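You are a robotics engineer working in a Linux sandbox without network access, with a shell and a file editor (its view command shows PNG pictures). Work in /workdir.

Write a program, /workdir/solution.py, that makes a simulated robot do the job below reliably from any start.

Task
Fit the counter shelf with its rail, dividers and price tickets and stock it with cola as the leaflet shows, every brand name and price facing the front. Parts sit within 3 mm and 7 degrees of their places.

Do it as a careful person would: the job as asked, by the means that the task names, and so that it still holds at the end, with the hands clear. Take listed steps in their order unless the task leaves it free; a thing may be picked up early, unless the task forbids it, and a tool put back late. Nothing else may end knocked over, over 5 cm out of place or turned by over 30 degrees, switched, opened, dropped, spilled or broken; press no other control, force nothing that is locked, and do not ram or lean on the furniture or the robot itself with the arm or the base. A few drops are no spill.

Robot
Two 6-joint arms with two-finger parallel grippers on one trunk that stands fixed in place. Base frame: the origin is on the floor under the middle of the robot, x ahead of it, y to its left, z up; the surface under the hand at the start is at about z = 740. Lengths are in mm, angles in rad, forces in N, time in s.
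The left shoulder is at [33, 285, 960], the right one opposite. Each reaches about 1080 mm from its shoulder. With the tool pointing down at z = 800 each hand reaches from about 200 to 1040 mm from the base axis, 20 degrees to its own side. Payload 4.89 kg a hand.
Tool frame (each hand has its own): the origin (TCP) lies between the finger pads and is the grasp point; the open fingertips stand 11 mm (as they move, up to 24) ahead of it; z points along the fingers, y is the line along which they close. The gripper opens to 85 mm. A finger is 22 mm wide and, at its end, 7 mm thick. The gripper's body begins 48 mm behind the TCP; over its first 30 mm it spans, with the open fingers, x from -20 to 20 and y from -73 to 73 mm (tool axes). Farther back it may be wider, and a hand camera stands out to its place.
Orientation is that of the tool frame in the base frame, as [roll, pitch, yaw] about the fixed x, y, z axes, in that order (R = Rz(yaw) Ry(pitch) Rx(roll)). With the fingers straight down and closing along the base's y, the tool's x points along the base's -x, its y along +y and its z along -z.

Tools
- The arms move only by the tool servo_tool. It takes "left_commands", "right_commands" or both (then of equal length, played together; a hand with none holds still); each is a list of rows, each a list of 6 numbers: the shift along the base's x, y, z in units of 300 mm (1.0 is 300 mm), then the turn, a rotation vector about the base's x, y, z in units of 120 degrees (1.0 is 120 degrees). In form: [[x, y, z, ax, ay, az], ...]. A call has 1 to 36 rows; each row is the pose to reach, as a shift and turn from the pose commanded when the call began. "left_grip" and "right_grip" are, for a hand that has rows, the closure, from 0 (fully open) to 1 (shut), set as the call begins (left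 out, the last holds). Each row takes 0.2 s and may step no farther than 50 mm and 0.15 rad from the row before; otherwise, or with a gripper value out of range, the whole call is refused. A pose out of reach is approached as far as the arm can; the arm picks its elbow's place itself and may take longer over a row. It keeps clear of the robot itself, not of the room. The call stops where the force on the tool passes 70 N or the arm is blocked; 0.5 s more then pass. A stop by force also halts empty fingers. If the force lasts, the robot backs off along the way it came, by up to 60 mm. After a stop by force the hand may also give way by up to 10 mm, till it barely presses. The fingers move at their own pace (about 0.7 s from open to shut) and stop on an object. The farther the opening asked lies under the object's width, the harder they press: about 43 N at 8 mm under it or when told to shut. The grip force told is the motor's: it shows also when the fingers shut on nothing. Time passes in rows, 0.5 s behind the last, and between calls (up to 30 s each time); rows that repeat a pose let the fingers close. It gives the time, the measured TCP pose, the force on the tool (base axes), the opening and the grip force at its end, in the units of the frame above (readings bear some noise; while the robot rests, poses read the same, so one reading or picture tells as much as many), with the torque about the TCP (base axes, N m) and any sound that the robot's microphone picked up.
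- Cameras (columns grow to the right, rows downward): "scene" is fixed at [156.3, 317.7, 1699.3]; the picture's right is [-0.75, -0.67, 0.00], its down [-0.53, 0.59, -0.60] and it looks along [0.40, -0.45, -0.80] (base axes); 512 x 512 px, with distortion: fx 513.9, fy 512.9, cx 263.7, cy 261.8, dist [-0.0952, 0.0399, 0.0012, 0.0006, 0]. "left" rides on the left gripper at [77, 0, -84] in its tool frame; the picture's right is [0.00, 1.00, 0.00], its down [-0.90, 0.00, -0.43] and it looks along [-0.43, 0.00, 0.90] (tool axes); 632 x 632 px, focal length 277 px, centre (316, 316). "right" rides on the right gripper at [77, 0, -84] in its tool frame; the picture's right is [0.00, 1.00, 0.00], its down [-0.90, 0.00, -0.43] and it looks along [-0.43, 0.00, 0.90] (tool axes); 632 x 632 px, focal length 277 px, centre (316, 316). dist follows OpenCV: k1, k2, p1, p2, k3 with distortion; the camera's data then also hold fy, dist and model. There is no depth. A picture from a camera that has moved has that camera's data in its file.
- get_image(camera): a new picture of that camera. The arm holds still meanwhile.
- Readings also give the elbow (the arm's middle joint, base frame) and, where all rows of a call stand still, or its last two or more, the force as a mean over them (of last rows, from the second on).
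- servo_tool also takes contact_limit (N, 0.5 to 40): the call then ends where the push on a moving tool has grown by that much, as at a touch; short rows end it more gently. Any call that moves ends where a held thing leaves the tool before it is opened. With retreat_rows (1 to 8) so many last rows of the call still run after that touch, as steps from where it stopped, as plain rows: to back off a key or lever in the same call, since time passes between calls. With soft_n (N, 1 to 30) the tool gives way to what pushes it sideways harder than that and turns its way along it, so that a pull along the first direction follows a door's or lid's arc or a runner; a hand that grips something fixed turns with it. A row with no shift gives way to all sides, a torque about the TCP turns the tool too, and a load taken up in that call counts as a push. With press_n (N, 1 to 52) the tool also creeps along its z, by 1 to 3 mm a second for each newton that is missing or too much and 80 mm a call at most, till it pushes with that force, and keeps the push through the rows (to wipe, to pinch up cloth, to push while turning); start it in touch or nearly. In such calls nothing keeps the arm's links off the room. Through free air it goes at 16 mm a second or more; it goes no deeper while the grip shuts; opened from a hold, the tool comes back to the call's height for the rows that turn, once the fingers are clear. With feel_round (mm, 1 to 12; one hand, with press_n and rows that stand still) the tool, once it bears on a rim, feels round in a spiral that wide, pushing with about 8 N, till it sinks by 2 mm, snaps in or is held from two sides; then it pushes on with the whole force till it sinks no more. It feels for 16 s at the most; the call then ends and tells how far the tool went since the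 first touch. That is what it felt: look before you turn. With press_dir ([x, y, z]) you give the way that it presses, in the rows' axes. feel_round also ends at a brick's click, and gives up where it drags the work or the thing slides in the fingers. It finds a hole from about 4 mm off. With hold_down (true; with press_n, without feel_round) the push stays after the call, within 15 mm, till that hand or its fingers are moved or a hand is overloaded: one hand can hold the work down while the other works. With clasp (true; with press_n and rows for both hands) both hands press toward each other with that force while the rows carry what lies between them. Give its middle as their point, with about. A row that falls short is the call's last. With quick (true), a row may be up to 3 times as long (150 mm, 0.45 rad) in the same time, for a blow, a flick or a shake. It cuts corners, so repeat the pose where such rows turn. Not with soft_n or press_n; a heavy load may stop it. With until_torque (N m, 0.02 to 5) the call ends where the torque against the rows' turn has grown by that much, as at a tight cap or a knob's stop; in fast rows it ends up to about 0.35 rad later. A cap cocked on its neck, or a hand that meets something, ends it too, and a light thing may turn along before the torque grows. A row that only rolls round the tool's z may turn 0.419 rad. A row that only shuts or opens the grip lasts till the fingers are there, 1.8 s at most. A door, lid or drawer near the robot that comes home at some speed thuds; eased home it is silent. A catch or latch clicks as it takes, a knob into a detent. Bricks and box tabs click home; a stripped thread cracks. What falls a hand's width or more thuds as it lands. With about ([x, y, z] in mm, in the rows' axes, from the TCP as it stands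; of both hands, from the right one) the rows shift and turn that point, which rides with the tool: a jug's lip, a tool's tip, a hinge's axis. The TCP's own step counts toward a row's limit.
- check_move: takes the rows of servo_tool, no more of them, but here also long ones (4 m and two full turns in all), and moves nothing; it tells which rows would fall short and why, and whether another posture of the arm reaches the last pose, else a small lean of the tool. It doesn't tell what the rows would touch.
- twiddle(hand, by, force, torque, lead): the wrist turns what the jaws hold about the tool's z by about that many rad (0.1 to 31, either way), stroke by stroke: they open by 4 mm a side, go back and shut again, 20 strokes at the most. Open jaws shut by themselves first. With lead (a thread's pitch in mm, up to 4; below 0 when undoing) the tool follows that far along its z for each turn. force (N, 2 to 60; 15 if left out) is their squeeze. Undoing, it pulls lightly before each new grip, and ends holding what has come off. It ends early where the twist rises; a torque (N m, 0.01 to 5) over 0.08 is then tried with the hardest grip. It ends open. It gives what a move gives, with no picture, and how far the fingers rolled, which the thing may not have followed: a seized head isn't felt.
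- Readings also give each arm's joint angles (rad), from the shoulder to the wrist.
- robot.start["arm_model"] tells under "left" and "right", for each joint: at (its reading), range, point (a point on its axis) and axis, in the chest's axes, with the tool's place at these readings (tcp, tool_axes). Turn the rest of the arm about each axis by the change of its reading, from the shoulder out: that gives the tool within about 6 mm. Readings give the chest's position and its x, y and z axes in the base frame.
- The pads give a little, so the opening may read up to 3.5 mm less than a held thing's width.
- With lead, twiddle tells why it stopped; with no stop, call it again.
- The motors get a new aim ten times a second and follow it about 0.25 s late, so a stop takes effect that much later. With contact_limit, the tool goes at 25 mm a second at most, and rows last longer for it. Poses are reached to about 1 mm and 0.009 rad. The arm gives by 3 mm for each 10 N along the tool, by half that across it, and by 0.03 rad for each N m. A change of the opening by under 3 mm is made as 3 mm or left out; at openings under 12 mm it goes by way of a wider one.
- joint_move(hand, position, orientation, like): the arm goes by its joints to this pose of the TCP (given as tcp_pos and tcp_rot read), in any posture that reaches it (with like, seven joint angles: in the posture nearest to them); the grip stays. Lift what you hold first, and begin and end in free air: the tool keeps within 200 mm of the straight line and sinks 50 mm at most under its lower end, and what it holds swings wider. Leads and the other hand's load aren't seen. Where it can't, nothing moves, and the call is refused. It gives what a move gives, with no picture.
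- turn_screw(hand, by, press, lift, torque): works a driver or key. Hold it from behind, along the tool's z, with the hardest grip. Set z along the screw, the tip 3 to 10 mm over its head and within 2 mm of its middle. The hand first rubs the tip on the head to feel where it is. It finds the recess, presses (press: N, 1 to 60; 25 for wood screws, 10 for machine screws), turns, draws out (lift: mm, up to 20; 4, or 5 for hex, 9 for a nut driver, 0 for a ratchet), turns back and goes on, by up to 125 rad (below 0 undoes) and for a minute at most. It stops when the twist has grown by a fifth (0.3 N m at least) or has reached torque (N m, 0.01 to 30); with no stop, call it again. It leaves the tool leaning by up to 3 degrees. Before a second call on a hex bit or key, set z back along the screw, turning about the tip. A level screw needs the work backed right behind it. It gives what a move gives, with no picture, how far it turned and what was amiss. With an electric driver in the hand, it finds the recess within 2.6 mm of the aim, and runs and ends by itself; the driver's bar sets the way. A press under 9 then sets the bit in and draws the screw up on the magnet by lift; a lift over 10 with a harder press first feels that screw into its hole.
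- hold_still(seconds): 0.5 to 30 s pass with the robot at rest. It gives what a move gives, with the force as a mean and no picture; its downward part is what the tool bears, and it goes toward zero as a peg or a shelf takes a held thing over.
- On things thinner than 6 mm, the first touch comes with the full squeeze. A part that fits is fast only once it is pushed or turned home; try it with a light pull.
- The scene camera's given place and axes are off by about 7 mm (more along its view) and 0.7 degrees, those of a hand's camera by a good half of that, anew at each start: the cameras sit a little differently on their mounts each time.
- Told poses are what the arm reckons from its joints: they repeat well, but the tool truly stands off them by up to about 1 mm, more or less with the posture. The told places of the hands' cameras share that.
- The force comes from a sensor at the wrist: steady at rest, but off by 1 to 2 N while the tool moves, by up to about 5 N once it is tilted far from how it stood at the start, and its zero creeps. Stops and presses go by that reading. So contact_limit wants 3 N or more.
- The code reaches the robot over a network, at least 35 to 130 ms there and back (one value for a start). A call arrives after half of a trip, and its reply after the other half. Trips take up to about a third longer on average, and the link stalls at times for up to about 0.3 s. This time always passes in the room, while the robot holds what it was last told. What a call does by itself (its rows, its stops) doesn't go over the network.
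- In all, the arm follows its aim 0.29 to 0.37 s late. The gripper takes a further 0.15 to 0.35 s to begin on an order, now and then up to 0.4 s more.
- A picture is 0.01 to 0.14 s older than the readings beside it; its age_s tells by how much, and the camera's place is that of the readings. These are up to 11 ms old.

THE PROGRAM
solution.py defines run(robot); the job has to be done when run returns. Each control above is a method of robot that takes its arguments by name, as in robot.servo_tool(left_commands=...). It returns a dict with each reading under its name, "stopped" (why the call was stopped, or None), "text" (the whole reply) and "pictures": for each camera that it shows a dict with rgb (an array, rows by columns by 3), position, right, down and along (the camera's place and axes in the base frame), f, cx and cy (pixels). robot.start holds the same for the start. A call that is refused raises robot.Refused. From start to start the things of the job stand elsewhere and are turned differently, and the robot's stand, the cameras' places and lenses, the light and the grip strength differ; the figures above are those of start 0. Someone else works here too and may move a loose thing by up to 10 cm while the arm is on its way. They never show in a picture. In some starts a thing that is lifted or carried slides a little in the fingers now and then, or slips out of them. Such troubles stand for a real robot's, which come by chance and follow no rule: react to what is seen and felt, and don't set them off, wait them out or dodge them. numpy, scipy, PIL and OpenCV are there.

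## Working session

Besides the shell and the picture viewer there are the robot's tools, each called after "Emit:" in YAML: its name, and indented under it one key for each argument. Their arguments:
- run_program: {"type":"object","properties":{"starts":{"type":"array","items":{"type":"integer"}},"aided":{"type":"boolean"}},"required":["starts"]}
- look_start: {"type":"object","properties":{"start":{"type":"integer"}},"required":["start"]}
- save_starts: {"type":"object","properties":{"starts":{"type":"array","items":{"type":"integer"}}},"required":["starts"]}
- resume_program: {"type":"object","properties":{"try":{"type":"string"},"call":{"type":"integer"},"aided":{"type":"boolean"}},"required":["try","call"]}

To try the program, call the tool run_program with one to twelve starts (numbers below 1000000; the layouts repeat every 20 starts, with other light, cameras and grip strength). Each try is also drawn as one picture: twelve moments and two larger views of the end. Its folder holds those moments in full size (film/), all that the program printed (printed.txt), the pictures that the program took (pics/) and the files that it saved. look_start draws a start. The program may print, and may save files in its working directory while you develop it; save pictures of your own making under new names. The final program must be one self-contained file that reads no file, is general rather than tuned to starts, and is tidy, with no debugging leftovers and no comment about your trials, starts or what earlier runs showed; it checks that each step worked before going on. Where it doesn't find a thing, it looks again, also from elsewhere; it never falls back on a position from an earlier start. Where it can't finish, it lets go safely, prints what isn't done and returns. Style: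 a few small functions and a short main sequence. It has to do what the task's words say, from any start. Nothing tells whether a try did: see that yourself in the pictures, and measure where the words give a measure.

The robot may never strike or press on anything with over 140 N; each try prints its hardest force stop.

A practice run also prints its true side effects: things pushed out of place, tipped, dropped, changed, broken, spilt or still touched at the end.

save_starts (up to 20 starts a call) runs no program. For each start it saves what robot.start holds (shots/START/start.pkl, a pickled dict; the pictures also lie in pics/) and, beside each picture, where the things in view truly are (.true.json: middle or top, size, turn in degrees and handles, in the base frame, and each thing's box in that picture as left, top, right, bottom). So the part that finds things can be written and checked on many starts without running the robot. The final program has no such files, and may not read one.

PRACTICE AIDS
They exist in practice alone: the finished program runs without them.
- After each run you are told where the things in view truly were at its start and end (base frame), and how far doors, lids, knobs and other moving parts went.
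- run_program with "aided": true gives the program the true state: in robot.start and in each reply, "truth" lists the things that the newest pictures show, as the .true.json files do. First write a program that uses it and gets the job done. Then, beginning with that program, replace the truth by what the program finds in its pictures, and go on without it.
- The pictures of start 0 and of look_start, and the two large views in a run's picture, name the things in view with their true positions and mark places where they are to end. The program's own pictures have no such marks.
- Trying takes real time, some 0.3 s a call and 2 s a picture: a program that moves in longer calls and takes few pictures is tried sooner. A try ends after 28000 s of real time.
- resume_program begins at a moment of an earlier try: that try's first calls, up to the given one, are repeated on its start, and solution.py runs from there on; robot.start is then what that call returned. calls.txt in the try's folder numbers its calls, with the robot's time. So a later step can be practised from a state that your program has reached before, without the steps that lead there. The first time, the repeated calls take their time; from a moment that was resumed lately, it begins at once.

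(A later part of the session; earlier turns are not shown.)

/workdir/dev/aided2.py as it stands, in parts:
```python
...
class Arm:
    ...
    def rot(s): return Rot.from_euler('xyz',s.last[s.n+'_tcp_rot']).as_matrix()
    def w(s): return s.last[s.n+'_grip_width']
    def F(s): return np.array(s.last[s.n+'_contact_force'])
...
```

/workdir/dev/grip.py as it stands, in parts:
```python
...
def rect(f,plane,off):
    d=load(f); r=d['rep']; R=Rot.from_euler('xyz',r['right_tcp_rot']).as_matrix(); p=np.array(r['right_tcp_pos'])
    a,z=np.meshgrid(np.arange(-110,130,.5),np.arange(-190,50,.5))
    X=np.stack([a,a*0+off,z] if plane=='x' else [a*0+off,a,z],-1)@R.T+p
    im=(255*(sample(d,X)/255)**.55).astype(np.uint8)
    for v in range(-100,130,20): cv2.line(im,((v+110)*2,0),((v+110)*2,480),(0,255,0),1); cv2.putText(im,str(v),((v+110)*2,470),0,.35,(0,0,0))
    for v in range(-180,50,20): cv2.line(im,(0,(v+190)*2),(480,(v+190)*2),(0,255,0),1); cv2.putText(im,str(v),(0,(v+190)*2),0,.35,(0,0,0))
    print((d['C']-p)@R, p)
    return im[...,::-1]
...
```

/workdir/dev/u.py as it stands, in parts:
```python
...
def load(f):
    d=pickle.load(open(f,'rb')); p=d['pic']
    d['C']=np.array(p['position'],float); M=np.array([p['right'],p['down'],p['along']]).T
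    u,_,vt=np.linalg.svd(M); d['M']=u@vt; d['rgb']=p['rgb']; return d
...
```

View /workdir/pics/a.png

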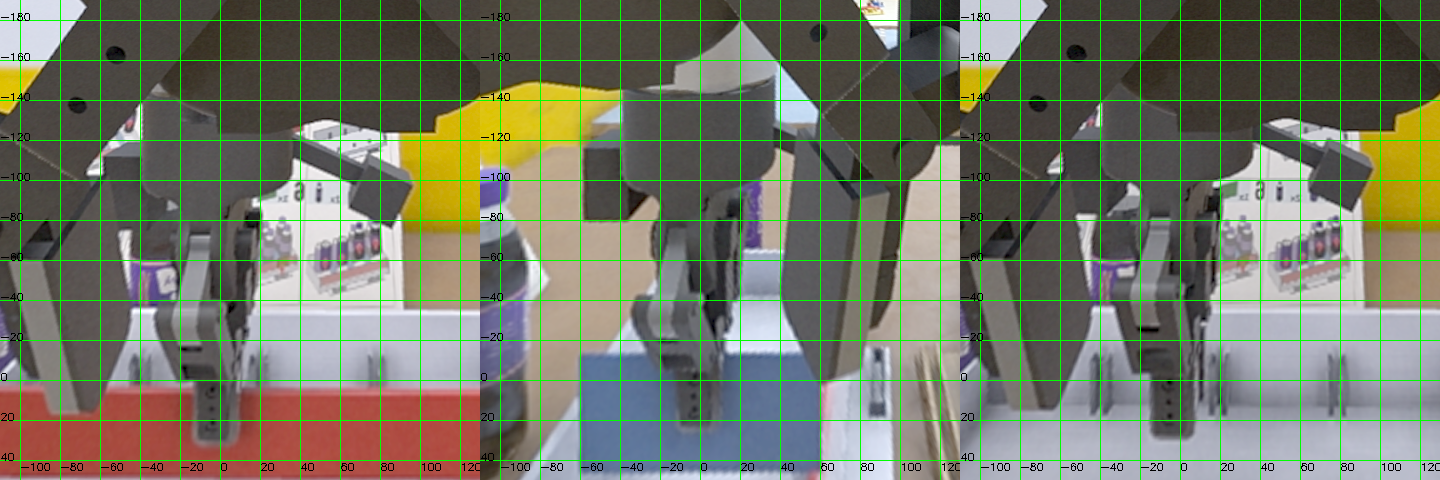

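```bash
cd /workdir && cat > dev/p1_geom.py <<'E'
"""Fits out the counter shelf and stocks it with cola as the leaflet shows.

Every thing is a model made of coloured boxes and drums. The hand cameras find it by colour and
measure it by its outline; the same models serve to plan grips and paths that touch nothing else.
Lengths are in mm, angles in degrees, poses are 4 x 4 matrices in the robot's base frame.
"""
from collections import namedtuple
from functools import lru_cache
from itertools import product

import cv2
import numpy as np
from scipy.spatial import cKDTree
from scipy.spatial.distance import cdist
from scipy.spatial.transform import Rotation

TABLE = 740.0
WORK_AREA = np.array([[240, -700, TABLE - 5], [1120, 620, TABLE + 280]])
UP = np.array([0.0, 0.0, 1.0])
RANDOM = np.random.default_rng(0)


class Trouble(Exception):
    """A step did not work out."""


# ---------------------------------------------------------------- poses

def frame(position=(0, 0, 0), turn=(0, 0, 0)):
    """Pose from a position and a rotation vector; either may be an array of them."""
    position, turn = np.broadcast_arrays(np.array(position, float), np.array(turn, float))
    pose = np.tile(np.eye(4), position.shape[:-1] + (1, 1))
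    pose[..., :3, :3] = Rotation.from_rotvec(np.radians(turn)).as_matrix()
    pose[..., :3, 3] = position
    return pose


def spin(angle):
    return frame(turn=np.multiply.outer(angle, UP))


def turn_of(pose):
    return Rotation.from_matrix(pose[..., :3, :3]).as_rotvec(degrees=True)


def origin(pose):
    return pose[..., :3, 3]


def apply(pose, points):
    return points @ np.swapaxes(pose[..., :3, :3], -1, -2) + pose[..., None, :3, 3]


def length(vectors):
    return np.linalg.norm(vectors, axis=-1)


def unit(vectors):
    return vectors / (length(vectors)[..., None] + 1e-9)


def tilt_of(pose):
    return np.degrees(np.arccos(np.clip(abs(pose[..., 2, 2]), 0, 1)))


def spread(low, high, step):
    """The middles of equal parts, none longer than step, between low and high."""
    count = max(1, int(np.ceil((high - low) / step)))
    return low + (np.arange(count) + 0.5) * (high - low) / count


inv = np.linalg.inv
DOWN = frame(turn=(0, 180, 0))


# ---------------------------------------------------------------- shapes

Block = namedtuple("Block", "low high colour round ends")
Patches = namedtuple("Patches", "point normal colour")
Edges = namedtuple("Edges", "point along normal beyond limit colour")


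def box(x, y, z, colour=""):
    return Block(*np.sort([x, y, z]).T, colour, False, True)


def drum(radius, z, colour="", ends=False):
    return Block(np.array([-radius, -radius, z[0]]), np.array([radius, radius, z[1]]), colour, True, ends)


def join(parts):
    return type(parts[0])(*map(np.concatenate, zip(*parts)))


def select(table, rows):
    return type(table)(*(column[rows] for column in table))


def facets(block):
    """The lower and upper corners of a block, counter-clockwise, and its sides' normals."""
    angle = np.radians(np.arange(0, 360, 10) if block.round else np.arange(45, 360, 90))
    ring = np.c_[np.cos(angle), np.sin(angle), 0 * angle]
    middle, half = (block.low + block.high) / 2, (block.high - block.low) / 2
    ring = middle + half * (ring if block.round else np.sign(ring))
    return ring - half * UP, ring + half * UP, unit(np.cross(np.roll(ring, -1, 0) - ring, UP))


def patches_of(block, step):
    """Surface points of a block, one table for its sides and one for each end."""
    lower, _, sides = facets(block)
    rim = [(a + t * unit(b - a), n) for a, b, n in zip(lower, np.roll(lower, -1, 0), sides)
           for t in spread(0, length(b - a), step)]
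    wall = np.array([(p + z * UP, n) for p, n in rim for z in spread(0, (block.high - block.low)[2], step)])
    lid = np.array(list(product(*(spread(block.low[k], block.high[k], step) for k in (0, 1)), [0])))
    lid = lid[length(lid) < block.high[0]] if block.round else lid
    faces = [(wall[:, 0], wall[:, 1], block.colour)]
    faces += [(lid + z * UP, 0 * lid + n, block.colour * block.ends) for z, n in ((block.low[2], -UP), (block.high[2], UP))]
    return [Patches(point, normal, np.full(len(point), colour)) for point, normal, colour in faces]


def edges_of(block, step):
    """Points along each face's border, with the normals of that face and of the face beyond."""
    low, high, side = facets(block)
    next_low, next_high = np.roll(low, -1, 0), np.roll(high, -1, 0)
    up = 0 * side + UP * block.ends
    outline = 0.0 if block.round else 0.2
    borders = [(low, next_low, side, -up, 0.2), (next_high, high, side, up, 0.2),
               (next_low, next_high, side, np.roll(side, -1, 0), outline), (high, low, side, np.roll(side, 1, 0), outline),
               (high, next_high, up, side, 0.2), (next_low, low, -up, side, 0.2)]
    rows = [(a + t * unit(b - a), unit(b - a), normal, beyond, limit, block.colour)
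            for *columns, limit in borders for a, b, normal, beyond in zip(*columns)
            for t in spread(0, length(b - a), step)]
    return Edges(*map(np.array, zip(*rows)))


def balls_of(block):
    """Balls (x, y, z, radius) that fill a block."""
    size = block.high - block.low
    radius = size[0] / 2 if block.round else size.min() / 2
    inner = np.maximum(size - 2 * radius, 0)
    steps = [np.linspace(-n / 2, n / 2, int(np.ceil(n / max(0.7 * radius, 6))) + 1) for n in inner]
    return np.array(list(product(*steps, [radius]))) + np.r_[(block.low + block.high) / 2, 0]


def place_balls(poses, balls):
    centres = apply(poses, balls[:, :3])
    return np.concatenate([centres, np.broadcast_to(balls[:, 3:], centres[..., :1].shape)], -1)


class Shape:
    def __init__(self, *blocks):
        self.low, self.high = np.array([b.low for b in blocks]), np.array([b.high for b in blocks])
        self.half = np.maximum(self.high.max(0), -self.low.min(0))
        self.round = blocks[0].round
        faces = [face for b in blocks for face in patches_of(b, 3)]
        self.skin = join(faces)
        self.balls = np.concatenate([balls_of(b) for b in blocks])
        if any(b.colour for b in blocks):
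            self.edges = join([edges_of(b, 3 + self.half.max() / 60) for b in blocks if b.colour])
            self.marks = join([select(f, RANDOM.integers(len(f.point), size=min(60, 6 + len(f.point) // 25)))
                               for f in faces if f.colour[0]])
E
cat > dev/p2_models.py <<'E'


def shelf_blocks():
    """The shelf, from the middle of its footprint on the table: x to the back, y to the left."""
    yield box((-57, 89), (-176, 176), (3, 30), "pale")
    yield box((83, 89), (-176, 176), (30, 100), "pale")
    yield box((-89, -57), (-135, 135), (3, 6), "pale")
    for side in (-1, 1):
        yield box((-57, 83), (side * 172, side * 176), (30, 70), "pale")
        yield box((-85.3, -73.7), (side * 54, side * 118), (6, 17.5))
        yield box((-52, -38), (side * 163, side * 172), (30, 62))
    for y in (-86, 0, 86):
        yield box((-39, -28), (y - 6.5, y + 6.5), (30, 52))
        yield box((73, 83), (y - 6.5, y + 6.5), (30, 70))


def plate(x, y, z, colour):
    return Shape(box((-x / 2, x / 2), (-y / 2, y / 2), (-z / 2, z / 2), colour))


SHELF = Shape(*shelf_blocks())
SHAPES = dict(
    rail=plate(5, 342, 45, "red"), divider=plate(123, 4, 60, "blue"),
    yellow=plate(5, 56, 50, "yellow"), green=plate(5, 56, 50, "green"),
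    can=Shape(drum(26.5, (-52, 48), "purple"), drum(26, (54, 62), "purple"), drum(25, (62, 67), "pale", True), drum(26, (-67, -52))),
    bottle=Shape(drum(15.3, (81, 98), "purple", True), drum(26.5, (-36, 15), "purple"), drum(27.5, (-90, -42), "dark"),
                 drum(27.5, (20, 40), "dark"), drum(22, (40, 64)), drum(14, (64, 81)), drum(24, (-98, -90))))


def fingertip(opening):
    """How far the fingertips stand ahead of the TCP."""
    return 24.5 - 13.5 * ((opening - 10) / 75) ** 2


@lru_cache(None)
def gripper(opening):
    gap, tip = opening / 2, fingertip(opening)
    fingers = [block for s in (-1, 1) for block in (
        box((-11, 11), (s * gap, s * (gap + 8)), (tip - 38, tip)),
        box((-11, 11), (s * gap, s * (gap + 14)), (tip - 40, tip - 18)),
        box((-19, 19), (s * gap, s * (gap + 32)), (-85, tip - 38)))]
    return Shape(*fingers, box((-20, 20), (-38, 38), (-88, -48)), drum(38, (-160, -84)),
                 box((-57, -30), (-22, 22), (-125, -86)), box((64, 97), (-18, 18), (-112, -78)))
E
cat > dev/p3_vision.py <<'E'


# ---------------------------------------------------------------- seeing

TABLE_TINT = 0.26 - 0.32j
HUES = dict(red=(-12, 22, 0.55), yellow=(-78, 14, 0.7), green=(-120, 25, 0.35),
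            blue=(125, 26, 0.25), purple=(58, 38, 0.22))


class View:
    """A hand camera's picture, sorted into colours, with the place it was taken from."""

    def __init__(self, picture, arm, hands):
        axes = np.array([picture[name] for name in ("right", "down", "along")]).T
        self.told = frame(picture["position"], Rotation.from_matrix(axes).as_rotvec(degrees=True))
        self.focal, self.centre = picture["f"], np.array([picture["cx"], picture["cy"]]) - 0.5
        self.arm, self.hands = arm, hands
        self.rgb = cv2.GaussianBlur(picture["rgb"].astype(np.float32), (0, 0), 0.7)
        self.masks = self.sort_colours()
        cells = np.stack(np.meshgrid(*[np.arange(2, n, 4) for n in self.rgb.shape[1::-1]]), -1)
        free = ~self.hidden(self.ray_points(cells.reshape(-1, 2), 1000))
        self.free = free.reshape(cells.shape[:2]).repeat(4, 0).repeat(4, 1)

    def sort_colours(self):
        """Colours are log ratios red/green + j blue/green, balanced on the table top."""
        log = np.log(self.rgb + 8)
        tint, light = log[..., 0] - log[..., 1] + 1j * (log[..., 2] - log[..., 1]), log.mean(-1)
        if self.arm.white is None:
            table = tint[abs(tint - TABLE_TINT + 0.06 - 0.12j) < 0.25]
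            self.arm.white = np.median(table.real) + 1j * np.median(table.imag) - TABLE_TINT
        tint = tint - self.arm.white
        level = np.median(light[abs(tint - TABLE_TINT) < 0.12])
        masks = {name: (abs(np.angle(tint * np.exp(-1j * np.radians(hue)), deg=True)) < span) & (abs(tint) > strength)
                 for name, (hue, span, strength) in HUES.items()}
        masks["pale"] = (abs(tint) < 0.2) & (light > level - 0.1)
        masks["dark"] = (light < level - 0.5) & ~masks["purple"]
        return {name: mask.astype(np.uint8) for name, mask in masks.items()}

    @property
    def pose(self):
        return self.told @ self.arm.mount

    def project(self, points, nudge=np.eye(4)):
        camera = self.pose @ nudge
        seen = (points - origin(camera)) @ camera[:3, :3]
        return seen[..., :2] / np.maximum(seen[..., 2:], 1) * self.focal + self.centre

    def ray_points(self, pixels, depth):
        return apply(self.pose, np.c_[(pixels - self.centre) / self.focal, np.ones(len(pixels))] * depth)

    def read(self, image, pixels, margin=6):
        """An image's values at pixels, and which of them show more than the robot's own hand."""
        cell = np.rint(pixels).astype(int)
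        inside = cell.clip(margin, np.array(self.free.shape[::-1]) - margin - 1)
        return image[inside[..., 1], inside[..., 0]], self.free[inside[..., 1], inside[..., 0]] & (cell == inside).all(-1)

    def facing(self, pose, points, normals):
        return (unit(origin(inv(pose) @ self.pose)[..., None, :] - points) * normals).sum(-1)

    def hidden(self, points, others=()):
        """Which points lie behind a hand or one of the other things."""
        behind = np.zeros(len(points), bool)
        for shape, pose in self.hands + [(t.shape, t.pose) for t in others]:
            eye = origin(inv(pose) @ self.pose)
            rays = (apply(inv(pose), points) - eye)[:, None] + 1e-9
            a, b = (shape.low - 1.5 - eye) / rays, (shape.high + 1.5 - eye) / rays
            enter, leave = np.minimum(a, b).max(-1), np.maximum(a, b).min(-1)
            behind |= ((0 < enter) & (enter < leave) & (enter < 1)).any(-1)
        return behind


def match(shape, poses, views, others=()):
    """For each pose, the share of the shape's visible surface that shows its colour."""
    marks = shape.marks
    points = apply(poses, marks.point)
    hits, counts = 0, 1e-9
    for view in views:
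        pixels = view.project(points)
        seen = view.facing(poses, marks.point, marks.normal) > 0.25
        if others:
            seen &= ~view.hidden(points, others)
        for colour in set(marks.colour):
            rows = marks.colour == colour
            value, free = view.read(view.masks[colour], pixels[..., rows, :])
            hits = hits + (value * (free & seen[..., rows])).sum(-1)
            counts = counts + (free & seen[..., rows]).sum(-1)
    return hits / (counts + 0.05 * len(marks.point))


def outline(shape, pose, view, others):
    """The edge points that this view should show, their pixels and their outward directions."""
    edges = shape.edges
    own, beyond = (view.facing(pose, edges.point, normal) for normal in (edges.normal, edges.beyond))
    edges = select(edges, (own > edges.limit) & (beyond <= edges.limit))
    points = apply(pose, edges.point)
    pixels = view.project(points)
    outward = unit(view.project(apply(pose, edges.point + edges.along)) - pixels)[:, ::-1] * [-1, 1]
    seen = view.read(view.free, pixels)[1] & ~view.hidden(points, others)
    return select(edges, seen), pixels[seen], outward[seen]


def find_edges(view, colours, pixels, outward, reach):
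    """How far out, in pixels, each colour really ends; NaN where it has no edge within reach."""
    offsets = np.arange(-reach - 2, reach + 2.1, 0.5)
    lines = (pixels[:, None] + outward[:, None] * offsets[:, None]).astype(np.float32)
    profile = cv2.remap(view.rgb, lines, None, cv2.INTER_LINEAR)
    inside = np.zeros(lines.shape[:2])
    for colour in set(colours):
        inside[colours == colour] = view.read(view.masks[colour], lines[colours == colour])[0]
    slope = length(profile[:, 2:] - profile[:, :-2])
    before, here, after = slope[:, 2:-4], slope[:, 3:-3], slope[:, 4:-2]
    score = np.sqrt(here) * inside[:, :-8] * (1 - 0.7 * inside[:, 8:]) * ((here >= before) & (here > after) & (here > 5))
    best = (score * np.exp(-0.5 * (offsets[4:-4] / reach) ** 2)).argmax(1)
    score, before, here, after = (a[np.arange(len(best)), best] for a in (score, before, here, after))
    return np.where(score > 0, offsets[4 + best] + 0.25 * (after - before) / (2 * here - before - after + 1e-9), np.nan)


def fit(shape, pose, views, others, freedom, reach=6, arms=()):
    """Moves a shape till its outline lies on the pictures' edges.

    freedom is the expected error along and about the shape's axes. The camera mounts of arms are
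    solved for too. Gives the pose and the share of the outline that was found there.
    """
    scale = np.r_[freedom, [4, 4, 4, 0.4, 0.4, 0.4] * len(arms)]
    guess = np.zeros(len(scale))

    def poses(values):
        steps = (values * scale).reshape(-1, 2, 3)
        moved, *nudges = frame(steps[:, 0], steps[:, 1])
        return pose @ moved, dict(zip(arms, nudges))

    def misses(values):
        moved, nudges = poses(values)
        return np.concatenate([((view.project(apply(moved, points), nudges.get(view.arm, np.eye(4))) - pixels) * outward).sum(1)
                               for view, points, pixels, outward in found])

    for reach in (reach, reach, max(3, reach // 2), 3, 2):
        found, wanted = [], 5
        moved, nudges = poses(guess)
        for view in views:
            edges, _, outward = outline(shape, moved, view, others)
            if len(outward):
                pixels = view.project(apply(moved, edges.point), nudges.get(view.arm, np.eye(4)))
                offset = find_edges(view, edges.colour, pixels, outward, reach)
                hit = np.isfinite(offset)
                found.append((view, edges.point[hit], (pixels + outward * offset[:, None])[hit], outward[hit]))
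                wanted += len(hit)
        if not found:
            return pose, 0.0
        base, miss = guess, misses(guess)
        slopes = np.array([misses(guess + 0.01 * step) - miss for step in np.eye(len(scale))]) / 0.01
        for _ in range(6):
            weighted = slopes / (1 + ((miss + (guess - base) @ slopes) * 4 / reach) ** 2) / 2
            guess = np.linalg.solve(weighted @ slopes.T + np.eye(len(scale)), weighted @ (base @ slopes - miss))
    support = (abs(misses(guess)) < 1).sum() / wanted
    moved, nudges = poses(guess)
    for arm, nudge in nudges.items():
        arm.mount = arm.mount @ nudge
    return moved, support


def colour_cloud(colour, views, others):
    """Points over the table that have this colour from most sides and belong to no known thing."""
    rays = []
    for view in views:
        pixels = np.argwhere(view.masks[colour] & view.free)[:, ::-1]
        if len(pixels):
            rays.append(view.ray_points(RANDOM.choice(pixels, 8000), RANDOM.uniform(60, 750, (8000, 1))))
    points = np.concatenate(rays + [np.zeros((0, 3))])
    points = points[((points > WORK_AREA[0]) & (points < WORK_AREA[1])).all(1)]
    value, free = np.moveaxis([view.read(view.masks[colour], view.project(points)) for view in views], 1, 0)
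    points = points[(value * free).sum(0) > np.maximum(1, 0.5 * free.sum(0))]
    for thing in others:
        local = apply(inv(thing.pose), points)[:, None]
        points = points[~((local > thing.shape.low - 4) & (local < thing.shape.high + 4)).all(-1).any(-1)]
    return points


def search(shape, views, others, turns, height=None):
    """Likely poses of a shape, the best first; with a height, only upright ones at that height."""
    marks = select(shape.marks, shape.marks.colour == shape.marks.colour[0])
    cloud = colour_cloud(marks.colour[0], views, others)
    if not len(cloud):
        return []
    poses = frame(RANDOM.choice(cloud, len(turns)), turns) @ frame(-RANDOM.choice(marks.point, len(turns)))
    wobble = np.ones(6) if height is None else np.array([1, 1, 0, 0, 0, 1])
    if height is not None:
        poses[:, 2, 3] = height
    poses = distinct(poses, match(shape, poses, views), 15, 40)
    wobble = wobble * np.repeat([1, 70 / shape.half.max()], 3)
    for size in np.geomspace(14, 2, 10):
        steps = RANDOM.normal(size=(len(poses), 16, 6)) * wobble * size
        steps[:, 0] = 0
        tries = poses[:, None] @ frame(steps[..., :3].reshape(-1, 3), steps[..., 3:].reshape(-1, 3)).reshape(-1, 16, 4, 4)
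        scores = match(shape, tries, views)
        poses = tries[np.arange(len(tries)), scores.argmax(1)]
    return distinct(poses, scores.max(1), 15, 10)


def distinct(poses, scores, gap, most):
    """The best poses that lie at least gap apart."""
    kept, rest = [], poses[np.argsort(-scores)]
    while len(rest) and len(kept) < most:
        kept.append(rest[0])
        rest = rest[length(origin(rest) - origin(rest[0])) > gap]
    return np.array(kept)
E
cat > dev/off.py <<'E'
import sys,glob,pickle,time,os
sys.path.insert(0,'dev')
exec(''.join(open(f).read() for f in sorted(glob.glob('/workdir/dev/p[1-3]_*.py'))))
class A:
    def __init__(s): s.mount=np.eye(4); s.white=None
class T:
    def __init__(s,shape,pose,name=''): s.shape,s.pose,s.name=shape,pose,name
def toolpose(r,h): return frame(r[h+'_tcp_pos'],Rotation.from_euler('xyz',r[h+'_tcp_rot']).as_rotvec(degrees=True))
def ldv(f,arms):
    d=pickle.load(open(f,'rb')); r=d['rep']
    v=View(d['pic'],arms[d['hand']],[(gripper(round(r[h+'_grip_width'])),toolpose(r,h)) for h in ('left','right')]); v.truth=d['truth']; v.rep=r; v.raw=d['pic']['rgb']; v.hand=d['hand']; return v
def kind(t):
    for k in ('counter','rail','divider','yellow','green','can','bottle','leaflet','slotted'):
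        if k in t['name']: return k
def tpose(t):
    k=kind(t); return frame(np.array(t['centre'])-(50*UP if k=='counter' else 0),UP*(t['yaw']+(0 if k=='divider' else 90)))
def truths(views):
    o=[]
    for v in views:
        for t in v.truth:
            if not any(u['name']==t['name'] and length(np.subtract(u['centre'],t['centre']))<10 for u in o): o.append(t)
    return o
RUNS=['runs/010_start3']+[f'runs/011_start{i}' for i in range(4,12)]
def draw(v,items,others=(),z=1.):
    im=cv2.resize(v.raw,None,fx=z,fy=z,interpolation=cv2.INTER_CUBIC)
    for shape,pose in items:
        e,px,out=outline(shape,pose,v,[o for o in others if o.pose is not pose])
        if len(px):
            off=find_edges(v,e.colour,px,out,2)
            for p,o in zip(px,off): cv2.circle(im,tuple(((p+.5)*z*8-4).astype(int)),int(5*min(z,2)),(0,255,0) if abs(o)<1 else (255,0,0),-1,cv2.LINE_AA,3)
    return im
E
cat > dev/t1.py <<'E'
exec(open('dev/off.py').read())
out={}
for run in RUNS:
    t0=time.time(); arms=dict(left=A(),right=A())
    V=[ldv(f,arms) for f in sorted(glob.glob(run+'/*00[1-5]_*.pkl'))]; TT=truths(V); t1=time.time()
    S=[v for i,v in enumerate(V) if i%5<2]
    c=search(SHELF,S,[],np.outer(RANDOM.uniform(-25,25,2000),UP),TABLE); t2=time.time()
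    tp=[tpose(t) for t in TT if kind(t)=='counter'][0]
    print(run[-7:],[(origin(p-tp)[:2].round().tolist(),round(float(match(SHELF,p,S)),2),round(fit(SHELF,p,S,[],[10,10,1,.1,.1,3],10)[1],2)) for p in c[:3]])
    t3=time.time(); p,s=fit(SHELF,c[0],V,[],[10,10,.3,.02,.02,3],10,list(arms.values())); p,s=fit(SHELF,p,V,[],[10,10,.3,.02,.02,3],3,list(arms.values()))
    print('   ',origin(p-tp).round(1),turn_of(p).round(2),round(s,2),[np.r_[origin(a.mount),turn_of(a.mount)].round(1).tolist() for a in arms.values()],np.round([t1-t0,t2-t1,time.time()-t3],1))
    out[run]={h:(a.mount,a.white) for h,a in arms.items()}
pickle.dump(out,open('dev/cal.pkl','wb'))
E
python dev/t1.py
```

```text
_start3 [([415.0, -67.0], 0.85, np.float64(0.29)), ([-3.0, -1.0], 0.84, np.float64(0.42)), ([15.0, -32.0], 0.83, np.float64(0.24))]
    [420.9 -77.9   0. ] [ -0.     0.   -33.29] 0.29 [[0.0, 5.0, -2.4, 0.0, -0.2, 0.6], [1.7, -3.8, 6.0, -0.4, 0.4, 1.7]] [0.9 2.3 0.3]
_start4 [([1.0, 0.0], 0.89, np.float64(0.54)), ([425.0, 43.0], 0.85, np.float64(0.33)), ([356.0, 61.0], 0.84, np.float64(0.4))]
    [ 0.2 -0.1  0. ] [ 0.01 -0.02 -0.  ] 0.72 [[-3.1, 3.6, 2.2, 0.2, 0.1, 0.2], [-0.3, 3.6, 2.1, 0.2, -0.0, 0.2]] [0.9 2.2 0.4]
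_start5 [([3.0, -2.0], 0.91, np.float64(0.5)), ([489.0, -43.0], 0.88, np.float64(0.32)), ([474.0, -27.0], 0.87, np.float64(0.27))]
    [-0.5  0.4  0. ] [ 0.01 -0.    0.08] 0.66 [[0.1, -1.6, -3.3, 0.3, 0.1, 0.1], [-2.9, 0.6, 7.1, 0.3, 0.2, -0.2]] [0.8 2.3 0.4]
_start6 [([6.0, -2.0], 0.83, np.float64(0.35)), ([26.0, -31.0], 0.83, np.float64(0.22)), ([396.0, 64.0], 0.81, np.float64(0.29))]
    [ 0.  -0.3  0. ] [ 0.01 -0.01  0.04] 0.68 [[2.2, -1.5, 2.4, 0.4, -0.2, 0.2], [-3.2, -2.2, -2.3, -0.2, 0.1, -0.1]] [0.8 2.2 0.4]
_start7 [([454.0, 3.0], 0.88, np.float64(0.26)), ([403.0, -22.0], 0.88, np.float64(0.28)), ([440.0, -25.0], 0.88, np.float64(0.31))]
    [461.9   4.5  -0. ] [  0.    -0.   -22.18] 0.33 [[-0.4, 1.8, -0.8, -0.6, 0.1, -0.3], [-0.0, -0.8, -6.3, -0.2, 0.2, -0.4]] [0.9 2.3 0.2]
_start8 [([3.0, 2.0], 0.89, np.float64(0.43)), ([382.0, -84.0], 0.84, np.float64(0.33)), ([368.0, -98.0], 0.82, np.float64(0.31))]
    [ 0.  -0.6 -0. ] [ 0.   -0.01  0.03] 0.69 [[1.6, 2.6, -5.6, 0.2, -0.1, 0.3], [0.2, -2.1, 3.1, -0.3, 0.1, 0.0]] [0.9 2.2 0.4]
_start9 [([-1.0, -34.0], 0.86, np.float64(0.42)), ([-0.0, 4.0], 0.84, np.float64(0.51)), ([15.0, -28.0], 0.83, np.float64(0.27))]
    [  0.5 -33.3  -0. ] [ 0.01 -0.    0.05] 0.51 [[-0.4, 1.6, -3.7, 0.1, -0.4, 0.0], [-3.3, 1.0, 4.0, 0.2, -0.2, 0.3]] [0.9 2.2 0.4]
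start10 [([9.0, -34.0], 0.83, np.float64(0.3)), ([-1.0, -4.0], 0.81, np.float64(0.55)), ([14.0, -51.0], 0.8, np.float64(0.26))]
    [  1.4 -25.7   0. ] [-0.   -0.    4.98] 0.29 [[11.7, -5.0, 1.5, -0.3, -1.4, -0.7], [6.3, 0.4, -0.4, 0.4, -1.2, -0.2]] [0.9 2.2 0.4]
start11 [([1.0, -4.0], 0.88, np.float64(0.48)), ([382.0, -10.0], 0.86, np.float64(0.29)), ([407.0, -16.0], 0.85, np.float64(0.24))]
    [-0.1  0.3 -0. ] [ 0.   -0.01 -0.02] 0.7 [[3.0, -0.1, -4.6, -0.1, -0.0, 0.1], [0.1, 1.1, -3.6, 0.0, 0.0, 0.3]] [0.8 2.2 0.4]
```

```bash
cd /workdir && python - <<'E'
import re
s=open('dev/p3_vision.py').read()
a=s.index('def match('); b=s.index('def find_edges(')
s=s[:a]+'''def outline(edges, poses, view):
    """The pixels of edge points, their outward directions, and which lie on the visible outline."""
    own, beyond = (view.facing(poses, edges.point, normal) for normal in (edges.normal, edges.beyond))
    pixels = view.project(apply(poses, edges.point))
    outward = unit(view.project(apply(poses, edges.point + edges.along)) - pixels)[..., ::-1] * [-1, 1]
    return pixels, outward, (own > edges.limit) & (beyond <= edges.limit) & view.read(view.free, pixels)[1]


def match(shape, poses, views):
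    """For each pose, how well the shape's colours fill it and end at its outline, from 0 to 1."""
    marks, rim = shape.marks, shape.rim
    filled = ended = np.array([0, 10.0])
    for view in views:
        value, free = view.shows(marks.colour, view.project(apply(poses, marks.point)))
        seen = free & (view.facing(poses, marks.point, marks.normal) > 0.25)
        filled = filled + np.stack([seen & value, seen], -1).sum(-2)
        pixels, outward, seen = outline(rim, poses, view)
        value = view.shows(rim.colour, pixels + 4 * outward)[0]
        ended = ended + np.stack([seen & ~value, seen], -1).sum(-2)
    return filled[..., 0] / filled[..., 1] * np.sqrt(ended[..., 0] / ended[..., 1])


'''+s[b:]
s=s.replace('''    inside = np.zeros(lines.shape[:2])
    for colour in set(colours):
        inside[colours == colour] = view.read(view.masks[colour], lines[colours == colour])[0]
''','''    inside = view.shows(colours[:, None], lines)[0]
''')
s=s.replace('''            edges, _, outward = outline(shape, moved, view, others)
            if len(outward):
                pixels = view.project(apply(moved, edges.point), nudges.get(view.arm, np.eye(4)))
''','''            _, outward, seen = outline(shape.edges, moved, view)
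            seen[seen] = ~view.hidden(apply(moved, shape.edges.point[seen]), others)
            if seen.any():
                edges, outward = select(shape.edges, seen), outward[seen]
                pixels = view.project(apply(moved, edges.point), nudges.get(view.arm, np.eye(4)))
''')
a=s.index('    def read('); b=s.index('    def facing(')
s=s[:a]+'''    def shows(self, colours, pixels):
        """Whether pixels have the colours, and whether they show more than the robot's own hands."""
        cell = np.rint(pixels).astype(int)
        bits = self.colours[cell[..., 1].clip(0, len(self.rgb) - 1), cell[..., 0].clip(0, self.rgb.shape[1] - 1)]
        return (bits & colours) > 0, bits > 0

'''+s[b:]
s=s.replace("view.read(view.free, pixels)[1]","view.shows(0, pixels)[1]")
s=s.replace("        self.masks = self.sort_colours()\n","")
s=s.replace('''        free = ~self.hidden(self.ray_points(cells.reshape(-1, 2), 1000))
        self.free = free.reshape(cells.shape[:2]).repeat(4, 0).repeat(4, 1)
''','''        free = ~self.hidden(self.ray_points(cells.reshape(-1, 2), 1000)).reshape(cells.shape[:2])
        self.colours = self.sort_colours() * np.pad(free[1:-1, 1:-1], 1).repeat(4, 0).repeat(4, 1)
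''')
s=s.replace('''        masks["pale"] =''','''        masks[PALE] =''').replace('masks["dark"]','masks[DARK]').replace('masks["purple"]','masks[PURPLE]')
s=s.replace("return {name: mask.astype(np.uint8) for name, mask in masks.items()}","return (OTHER + sum(colour * mask for colour, mask in masks.items())).astype(np.uint8)")
s=s.replace('''HUES = dict(red=(-12, 22, 0.55), yellow=(-78, 14, 0.7), green=(-120, 25, 0.35),
            blue=(125, 26, 0.25), purple=(58, 38, 0.22))''','''HUES = {RED: (-12, 22, 0.55), YELLOW: (-78, 14, 0.7), GREEN: (-120, 25, 0.35),
        BLUE: (125, 26, 0.25), PURPLE: (58, 38, 0.22)}''')
s=s.replace("view.masks[colour] & view.free","view.colours & colour").replace("view.read(view.masks[colour], view.project(points))","view.shows(colour, view.project(points))")
open('dev/p3_vision.py','w').write(s)
s=open('dev/p1_geom.py').read()
s=s.replace('colour=""','colour=0').replace("RANDOM = np.random.default_rng(0)\n","RANDOM = np.random.default_rng(0)\nRED, YELLOW, GREEN, BLUE, PURPLE, PALE, DARK, OTHER = (1 << bit for bit in range(8))\n")
s=s.replace("            self.marks = join(","            self.rim = select(self.edges, RANDOM.integers(len(self.edges.point), size=250))\n            self.marks = join(").replace("min(60, 6 + len(f.point) // 25)","min(40, 6 + len(f.point) // 40)")
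open('dev/p1_geom.py','w').write(s)
s=open('dev/p2_models.py').read()
for c in 'red yellow green blue purple pale dark'.split(): s=s.replace(f'"{c}"',c.upper())
open('dev/p2_models.py','w').write(s)
s=open('dev/off.py').read()
s=s.replace("e,px,out=outline(shape,pose,v,[o for o in others if o.pose is not pose])","px,out,seen=outline(shape.edges,pose,v); seen&=~v.hidden(apply(pose,shape.edges.point),[o for o in others if o.pose is not pose]); e,px,out=select(shape.edges,seen),px[seen],out[seen]")
open('dev/off.py','w').write(s)
E
sed -i 's/round(fit(SHELF,p,S,\[\],\[10,10,1,.1,.1,3\],10)\[1\],2)/float(round(fit(SHELF,p,S,[],[10,10,1,.1,.1,3],10)[1],2))/' dev/t1.py; python dev/t1.py
```

```text
_start3 [([456.0, 29.0], 0.53, 0.21), ([380.0, -144.0], 0.53, 0.19), ([98.0, 14.0], 0.53, 0.15)]
    [440.5  45.8  -0. ] [ -0.    -0.   -20.62] 0.23 [[1.7, -0.1, 7.0, 0.3, -0.1, -0.2], [5.1, 3.4, -6.5, 0.3, 0.2, -0.4]] [0.9 3.2 0.2]
_start4 [([-4.0, 1.0], 0.59, 0.54), ([24.0, -1.0], 0.55, 0.27), ([38.0, 20.0], 0.54, 0.25)]
    [ 0.2 -0.1  0. ] [ 0.   -0.02 -0.  ] 0.71 [[-3.1, 3.6, 2.2, 0.2, 0.1, 0.2], [-0.3, 3.6, 2.1, 0.2, -0.0, 0.2]] [0.9 3.2 0.3]
_start5 [([3.0, 1.0], 0.61, 0.51), ([2.0, -48.0], 0.54, 0.37), ([3.0, 103.0], 0.52, 0.29)]
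    [-0.5  0.4  0. ] [ 0.01 -0.    0.09] 0.66 [[0.1, -1.5, -3.3, 0.3, 0.1, 0.1], [-2.9, 0.6, 7.1, 0.3, 0.2, -0.2]] [0.9 3.2 0.3]
_start6 [([2.0, -0.0], 0.57, 0.32), ([56.0, 32.0], 0.54, 0.15), ([43.0, 47.0], 0.54, 0.25)]
    [ 0.  -0.3  0. ] [ 0.   -0.01  0.04] 0.68 [[2.2, -1.5, 2.4, 0.4, -0.2, 0.2], [-3.2, -2.2, -2.3, -0.2, 0.1, -0.1]] [0.9 3.2 0.3]
_start7 [([-1.0, -6.0], 0.58, 0.44), ([-2.0, -43.0], 0.56, 0.38), ([391.0, 60.0], 0.55, 0.22)]
    [ 0.2 -0.1 -0. ] [ 0.01 -0.01 -0.03] 0.69 [[-3.6, 2.6, 0.9, -0.3, -0.3, 0.3], [1.0, 5.6, -5.4, 0.2, -0.3, -0.4]] [0.8 3.2 0.3]
_start8 [([-2.0, -6.0], 0.57, 0.42), ([21.0, -3.0], 0.56, 0.28), ([51.0, 47.0], 0.54, 0.14)]
    [ 0.  -0.6 -0. ] [-0.   -0.01  0.03] 0.69 [[1.6, 2.6, -5.6, 0.3, -0.1, 0.3], [0.2, -2.1, 3.1, -0.3, 0.1, 0.0]] [0.8 3.2 0.3]
_start9 [([-4.0, -12.0], 0.55, 0.52), ([13.0, -20.0], 0.54, 0.23), ([456.0, 164.0], 0.53, 0.21)]
    [ 0.4 -7.3 -0. ] [-0.   -0.01  0.07] 0.58 [[-0.4, 1.8, -3.9, 0.1, -0.4, -0.0], [1.6, 0.4, 3.7, 0.1, -1.0, 0.0]] [0.9 3.2 0.4]
start10 [([27.0, 38.0], 0.55, 0.29), ([-2.0, -18.0], 0.54, 0.55), ([59.0, 28.0], 0.54, 0.18)]
    [26.6 33.3 -0. ] [ 0.   -0.   -3.19] 0.2 [[0.7, -6.7, -8.8, -1.4, 0.6, -0.8], [1.5, -5.3, 2.5, -1.3, 0.7, 0.1]] [0.9 3.2 0.3]
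start11 [([-4.0, -5.0], 0.56, 0.48), ([314.0, -67.0], 0.55, 0.22), ([61.0, 59.0], 0.54, 0.12)]
    [-0.1  0.3 -0. ] [ 0.   -0.01 -0.02] 0.7 [[3.0, -0.1, -4.6, -0.1, -0.0, 0.1], [0.2, 1.1, -3.6, 0.0, 0.0, 0.3]] [0.9 3.1 0.3]
```

```bash
cd /workdir && python - <<'E'
s=open('dev/p3_vision.py').read()
a=s.index('def outline('); b=s.index('def find_edges(')
s=s[:a]+'''def match(shape, poses, views, others=()):
    """For each pose, the share of the shape's visible surface that shows its colour."""
    marks, points = shape.marks, apply(poses, shape.marks.point)
    right, seen = 0, 10
    for view in views:
        value, free = view.shows(marks.colour, view.project(points))
        free &= view.facing(poses, marks.point, marks.normal) > 0.25
        if others:
            free &= ~view.hidden(points, others)
        right, seen = right + (value & free).sum(-1), seen + free.sum(-1)
    return right / seen


def outline(shape, pose, view, others):
    """The edge points that a view should show, and the outward direction at each in the picture."""
    own, beyond = (view.facing(pose, shape.edges.point, normal) for normal in (shape.edges.normal, shape.edges.beyond))
    edges = select(shape.edges, (own > shape.edges.limit) & (beyond <= shape.edges.limit))
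    points = apply(pose, edges.point)
    pixels = view.project(points)
    outward = unit(view.project(apply(pose, edges.point + edges.along)) - pixels)[:, ::-1] * [-1, 1]
    seen = view.shows(0, pixels)[1] & ~view.hidden(points, others)
    return select(edges, seen), outward[seen]


'''+s[b:]
s=s.replace('''            _, outward, seen = outline(shape.edges, moved, view)
            seen[seen] = ~view.hidden(apply(moved, shape.edges.point[seen]), others)
            if seen.any():
                edges, outward = select(shape.edges, seen), outward[seen]
''','''            edges, outward = outline(shape, moved, view, others)
            if len(outward):
''')
s=s.replace("    poses = distinct(poses, match(shape, poses, views), 15, 40)","    gap = 12 + 0.4 * shape.half.min()\n    poses = distinct(poses, match(shape, poses, views), gap, 40)").replace("scores.max(1), 15, 10)","scores.max(1), gap, 16)")
s=s.replace("    marks = select(shape.marks, shape.marks.colour == shape.marks.colour[0])\n    cloud = colour_cloud(marks.colour[0], views, others)","    marks = select(shape.marks, shape.marks.colour == shape.edges.colour[0])\n    cloud = colour_cloud(marks.colour[0], views, others)")
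open('dev/p3_vision.py','w').write(s)
s=open('dev/p1_geom.py').read()
a=s.index('def patches_of('); b=s.index('def edges_of(')
s=s[:a]+'''def skin_of(block, step=3):
    """Points all over a block's surface."""
    grid = np.array(list(product(*(np.r_[a, spread(a, b, step), b] for a, b in zip(block.low, block.high)))))
    skin = grid[((grid == block.low) | (grid == block.high)).any(1)]
    if block.round:
        skin[:, :2] *= np.minimum(1, block.high[0] / (length(skin[:, :2]) + 1e-9))[:, None]
    return skin


'''+s[b:]
a=s.index('        faces = [face for')
s=s[:a]+'''        self.skin = np.concatenate([skin_of(b) for b in blocks])
        self.balls = np.concatenate([balls_of(b) for b in blocks])
        if any(b.colour for b in blocks):
            self.edges = join([edges_of(b, 3 + self.half.max() / 60) for b in blocks if b.colour])
            marks = select(self.edges, RANDOM.permutation(np.flatnonzero(self.edges.normal.any(1)))[:250])
            self.marks = marks._replace(point=marks.point + 2 * np.cross(marks.normal, marks.along))
'''
s=s.replace('Patches = namedtuple("Patches", "point normal colour")\n','')
open('dev/p1_geom.py','w').write(s)
s=open('dev/off.py').read()
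s=s.replace("px,out,seen=outline(shape.edges,pose,v); seen&=~v.hidden(apply(pose,shape.edges.point),[o for o in others if o.pose is not pose]); e,px,out=select(shape.edges,seen),px[seen],out[seen]","e,out=outline(shape,pose,v,[o for o in others if o.pose is not pose]); px=v.project(apply(pose,e.point))")
open('dev/off.py','w').write(s)
E
cat > dev/t1.py <<'E'
exec(open('dev/off.py').read())
out={}
for run in RUNS:
    t0=time.time(); arms=dict(left=A(),right=A())
    V=[ldv(f,arms) for f in sorted(glob.glob(run+'/*00[1-5]_*.pkl'))]; TT=truths(V); t1=time.time()
    S=[v for i,v in enumerate(V) if i%5<2]
    c=search(SHELF,S,[],np.outer(RANDOM.uniform(-25,25,2000),UP),TABLE); t2=time.time()
    tp=[tpose(t) for t in TT if kind(t)=='counter'][0]
    f=sorted([fit(SHELF,p,S,[],[10,10,1,.1,.1,3],12)+(i,) for i,p in enumerate(c)],key=lambda x:-x[1])
    print(run[-7:],[(i,origin(c[i]-tp)[:2].round().tolist(),origin(p-tp)[:2].round().tolist(),round(float(match(SHELF,p,S)),2),float(round(s,2))) for p,s,i in f[:3]])
    t3=time.time(); p,s=fit(SHELF,f[0][0],V,[],[10,10,.3,.02,.02,3],10,list(arms.values())); p,s=fit(SHELF,p,V,[],[10,10,.3,.02,.02,3],3,list(arms.values()))
    print('   ',origin(p-tp).round(1),turn_of(p).round(2),round(s,2),np.round([t1-t0,t2-t1,t3-t2],1))
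    out[run]={h:(a.mount,a.white) for h,a in arms.items()}
pickle.dump(out,open('dev/cal.pkl','wb'))
E
python dev/t1.py
```

```text
_start3 [(1, [366.0, -95.0], [357.0, -99.0], 0.75, 0.42), (2, [490.0, -76.0], [477.0, -79.0], 0.76, 0.31), (4, [-3.0, -26.0], [-6.0, -15.0], 0.81, 0.3)]
    [ 346.3 -102.     0.8] [-0.    0.    2.16] 0.4 [0.9 0.7 0.9]
_start4 [(0, [-3.0, -1.0], [-2.0, 1.0], 0.87, 0.53), (2, [395.0, 50.0], [384.0, 50.0], 0.74, 0.33), (1, [452.0, 128.0], [448.0, 133.0], 0.77, 0.32)]
    [ 0.2 -0.1  0.4] [-0.05 -0.01 -0.02] 0.71 [0.9 0.7 0.8]
_start5 [(0, [2.0, -10.0], [5.0, 4.0], 0.8, 0.5), (2, [453.0, -52.0], [454.0, -49.0], 0.85, 0.33), (1, [519.0, -14.0], [517.0, -25.0], 0.82, 0.3)]
    [-0.5  0.4  0.3] [ 0.02 -0.06  0.09] 0.66 [0.8 0.7 0.8]
_start6 [(0, [359.0, 73.0], [355.0, 72.0], 0.81, 0.28), (5, [3.0, 46.0], [3.0, 31.0], 0.69, 0.28), (4, [372.0, 119.0], [363.0, 99.0], 0.69, 0.27)]
    [ 3.531e+02  7.510e+01 -2.000e-01] [-0.01 -0.   -4.  ] 0.25 [1.  0.7 0.9]
_start7 [(4, [-1.0, -39.0], [-1.0, -32.0], 0.85, 0.38), (2, [346.0, -4.0], [342.0, -6.0], 0.83, 0.36), (10, [-3.0, -102.0], [-1.0, -95.0], 0.74, 0.34)]
    [  0.2 -33.1  -3.9] [-0.02 -0.06 -0.01] 0.51 [0.9 0.8 0.9]
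_start8 [(1, [1.0, -8.0], [2.0, -0.0], 0.81, 0.44), (0, [374.0, -80.0], [371.0, -79.0], 0.82, 0.32), (5, [1.0, 49.0], [2.0, 42.0], 0.7, 0.3)]
    [ 0.  -0.6 -3.5] [ 0.07 -0.02  0.06] 0.69 [0.8 0.7 0.9]
_start9 [(0, [1.0, -22.0], [-1.0, -17.0], 0.81, 0.39), (2, [344.0, 117.0], [348.0, 127.0], 0.78, 0.33), (3, [-2.0, -111.0], [-1.0, -102.0], 0.73, 0.32)]
    [  0.5 -11.2   0.8] [-0.08  0.03  0.1 ] 0.56 [0.9 0.8 0.9]
start10 [(0, [-4.0, -19.0], [-4.0, -5.0], 0.77, 0.54), (7, [-4.0, 41.0], [-4.0, 24.0], 0.67, 0.47), (2, [367.0, 62.0], [366.0, 65.0], 0.79, 0.35)]
    [-0.2 -0.8 -0.2] [-0.08  0.08  0.09] 0.73 [0.9 0.7 0.8]
start11 [(1, [0.0, -16.0], [-0.0, -1.0], 0.82, 0.48), (2, [329.0, 14.0], [329.0, 9.0], 0.83, 0.33), (11, [1.0, 71.0], [-0.0, 60.0], 0.69, 0.3)]
    [-0.1  0.3 -3. ] [-0.03  0.   -0.02] 0.69 [0.8 0.7 0.8]
```

```bash
cd /workdir && cat > dev/t2.py <<'E'
exec(open('dev/off.py').read())
ims=[]
for run in (RUNS[0],RUNS[3]):
    arms=dict(left=A(),right=A())
    V=[ldv(f,arms) for f in sorted(glob.glob(run+'/*00[1-2]_*.pkl'))]; TT=truths(V)
    tp=[tpose(t) for t in TT if kind(t)=='counter'][0]
    for v in V:
        im=v.raw.copy(); im[(v.colours&PALE)>0]=(im[(v.colours&PALE)>0]*[.7,1,1]); im[v.colours==0]//=3; im[v.colours==0,2]+=60
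        px=v.project(apply(tp,SHELF.marks.point)); ok=v.facing(tp,SHELF.marks.point,SHELF.marks.normal)>.25
        for p in px[ok]: cv2.circle(im,tuple(p.round().astype(int)),1,(255,0,0),-1)
        ims.append(cv2.resize(im[::-1,::-1,::-1],None,fx=.62,fy=.62,interpolation=cv2.INTER_AREA))
cv2.imwrite('pics/a.png',np.vstack([np.hstack(ims[:4]),np.hstack(ims[4:])]))
E
python dev/t2.py
```

```text
(no output)
```

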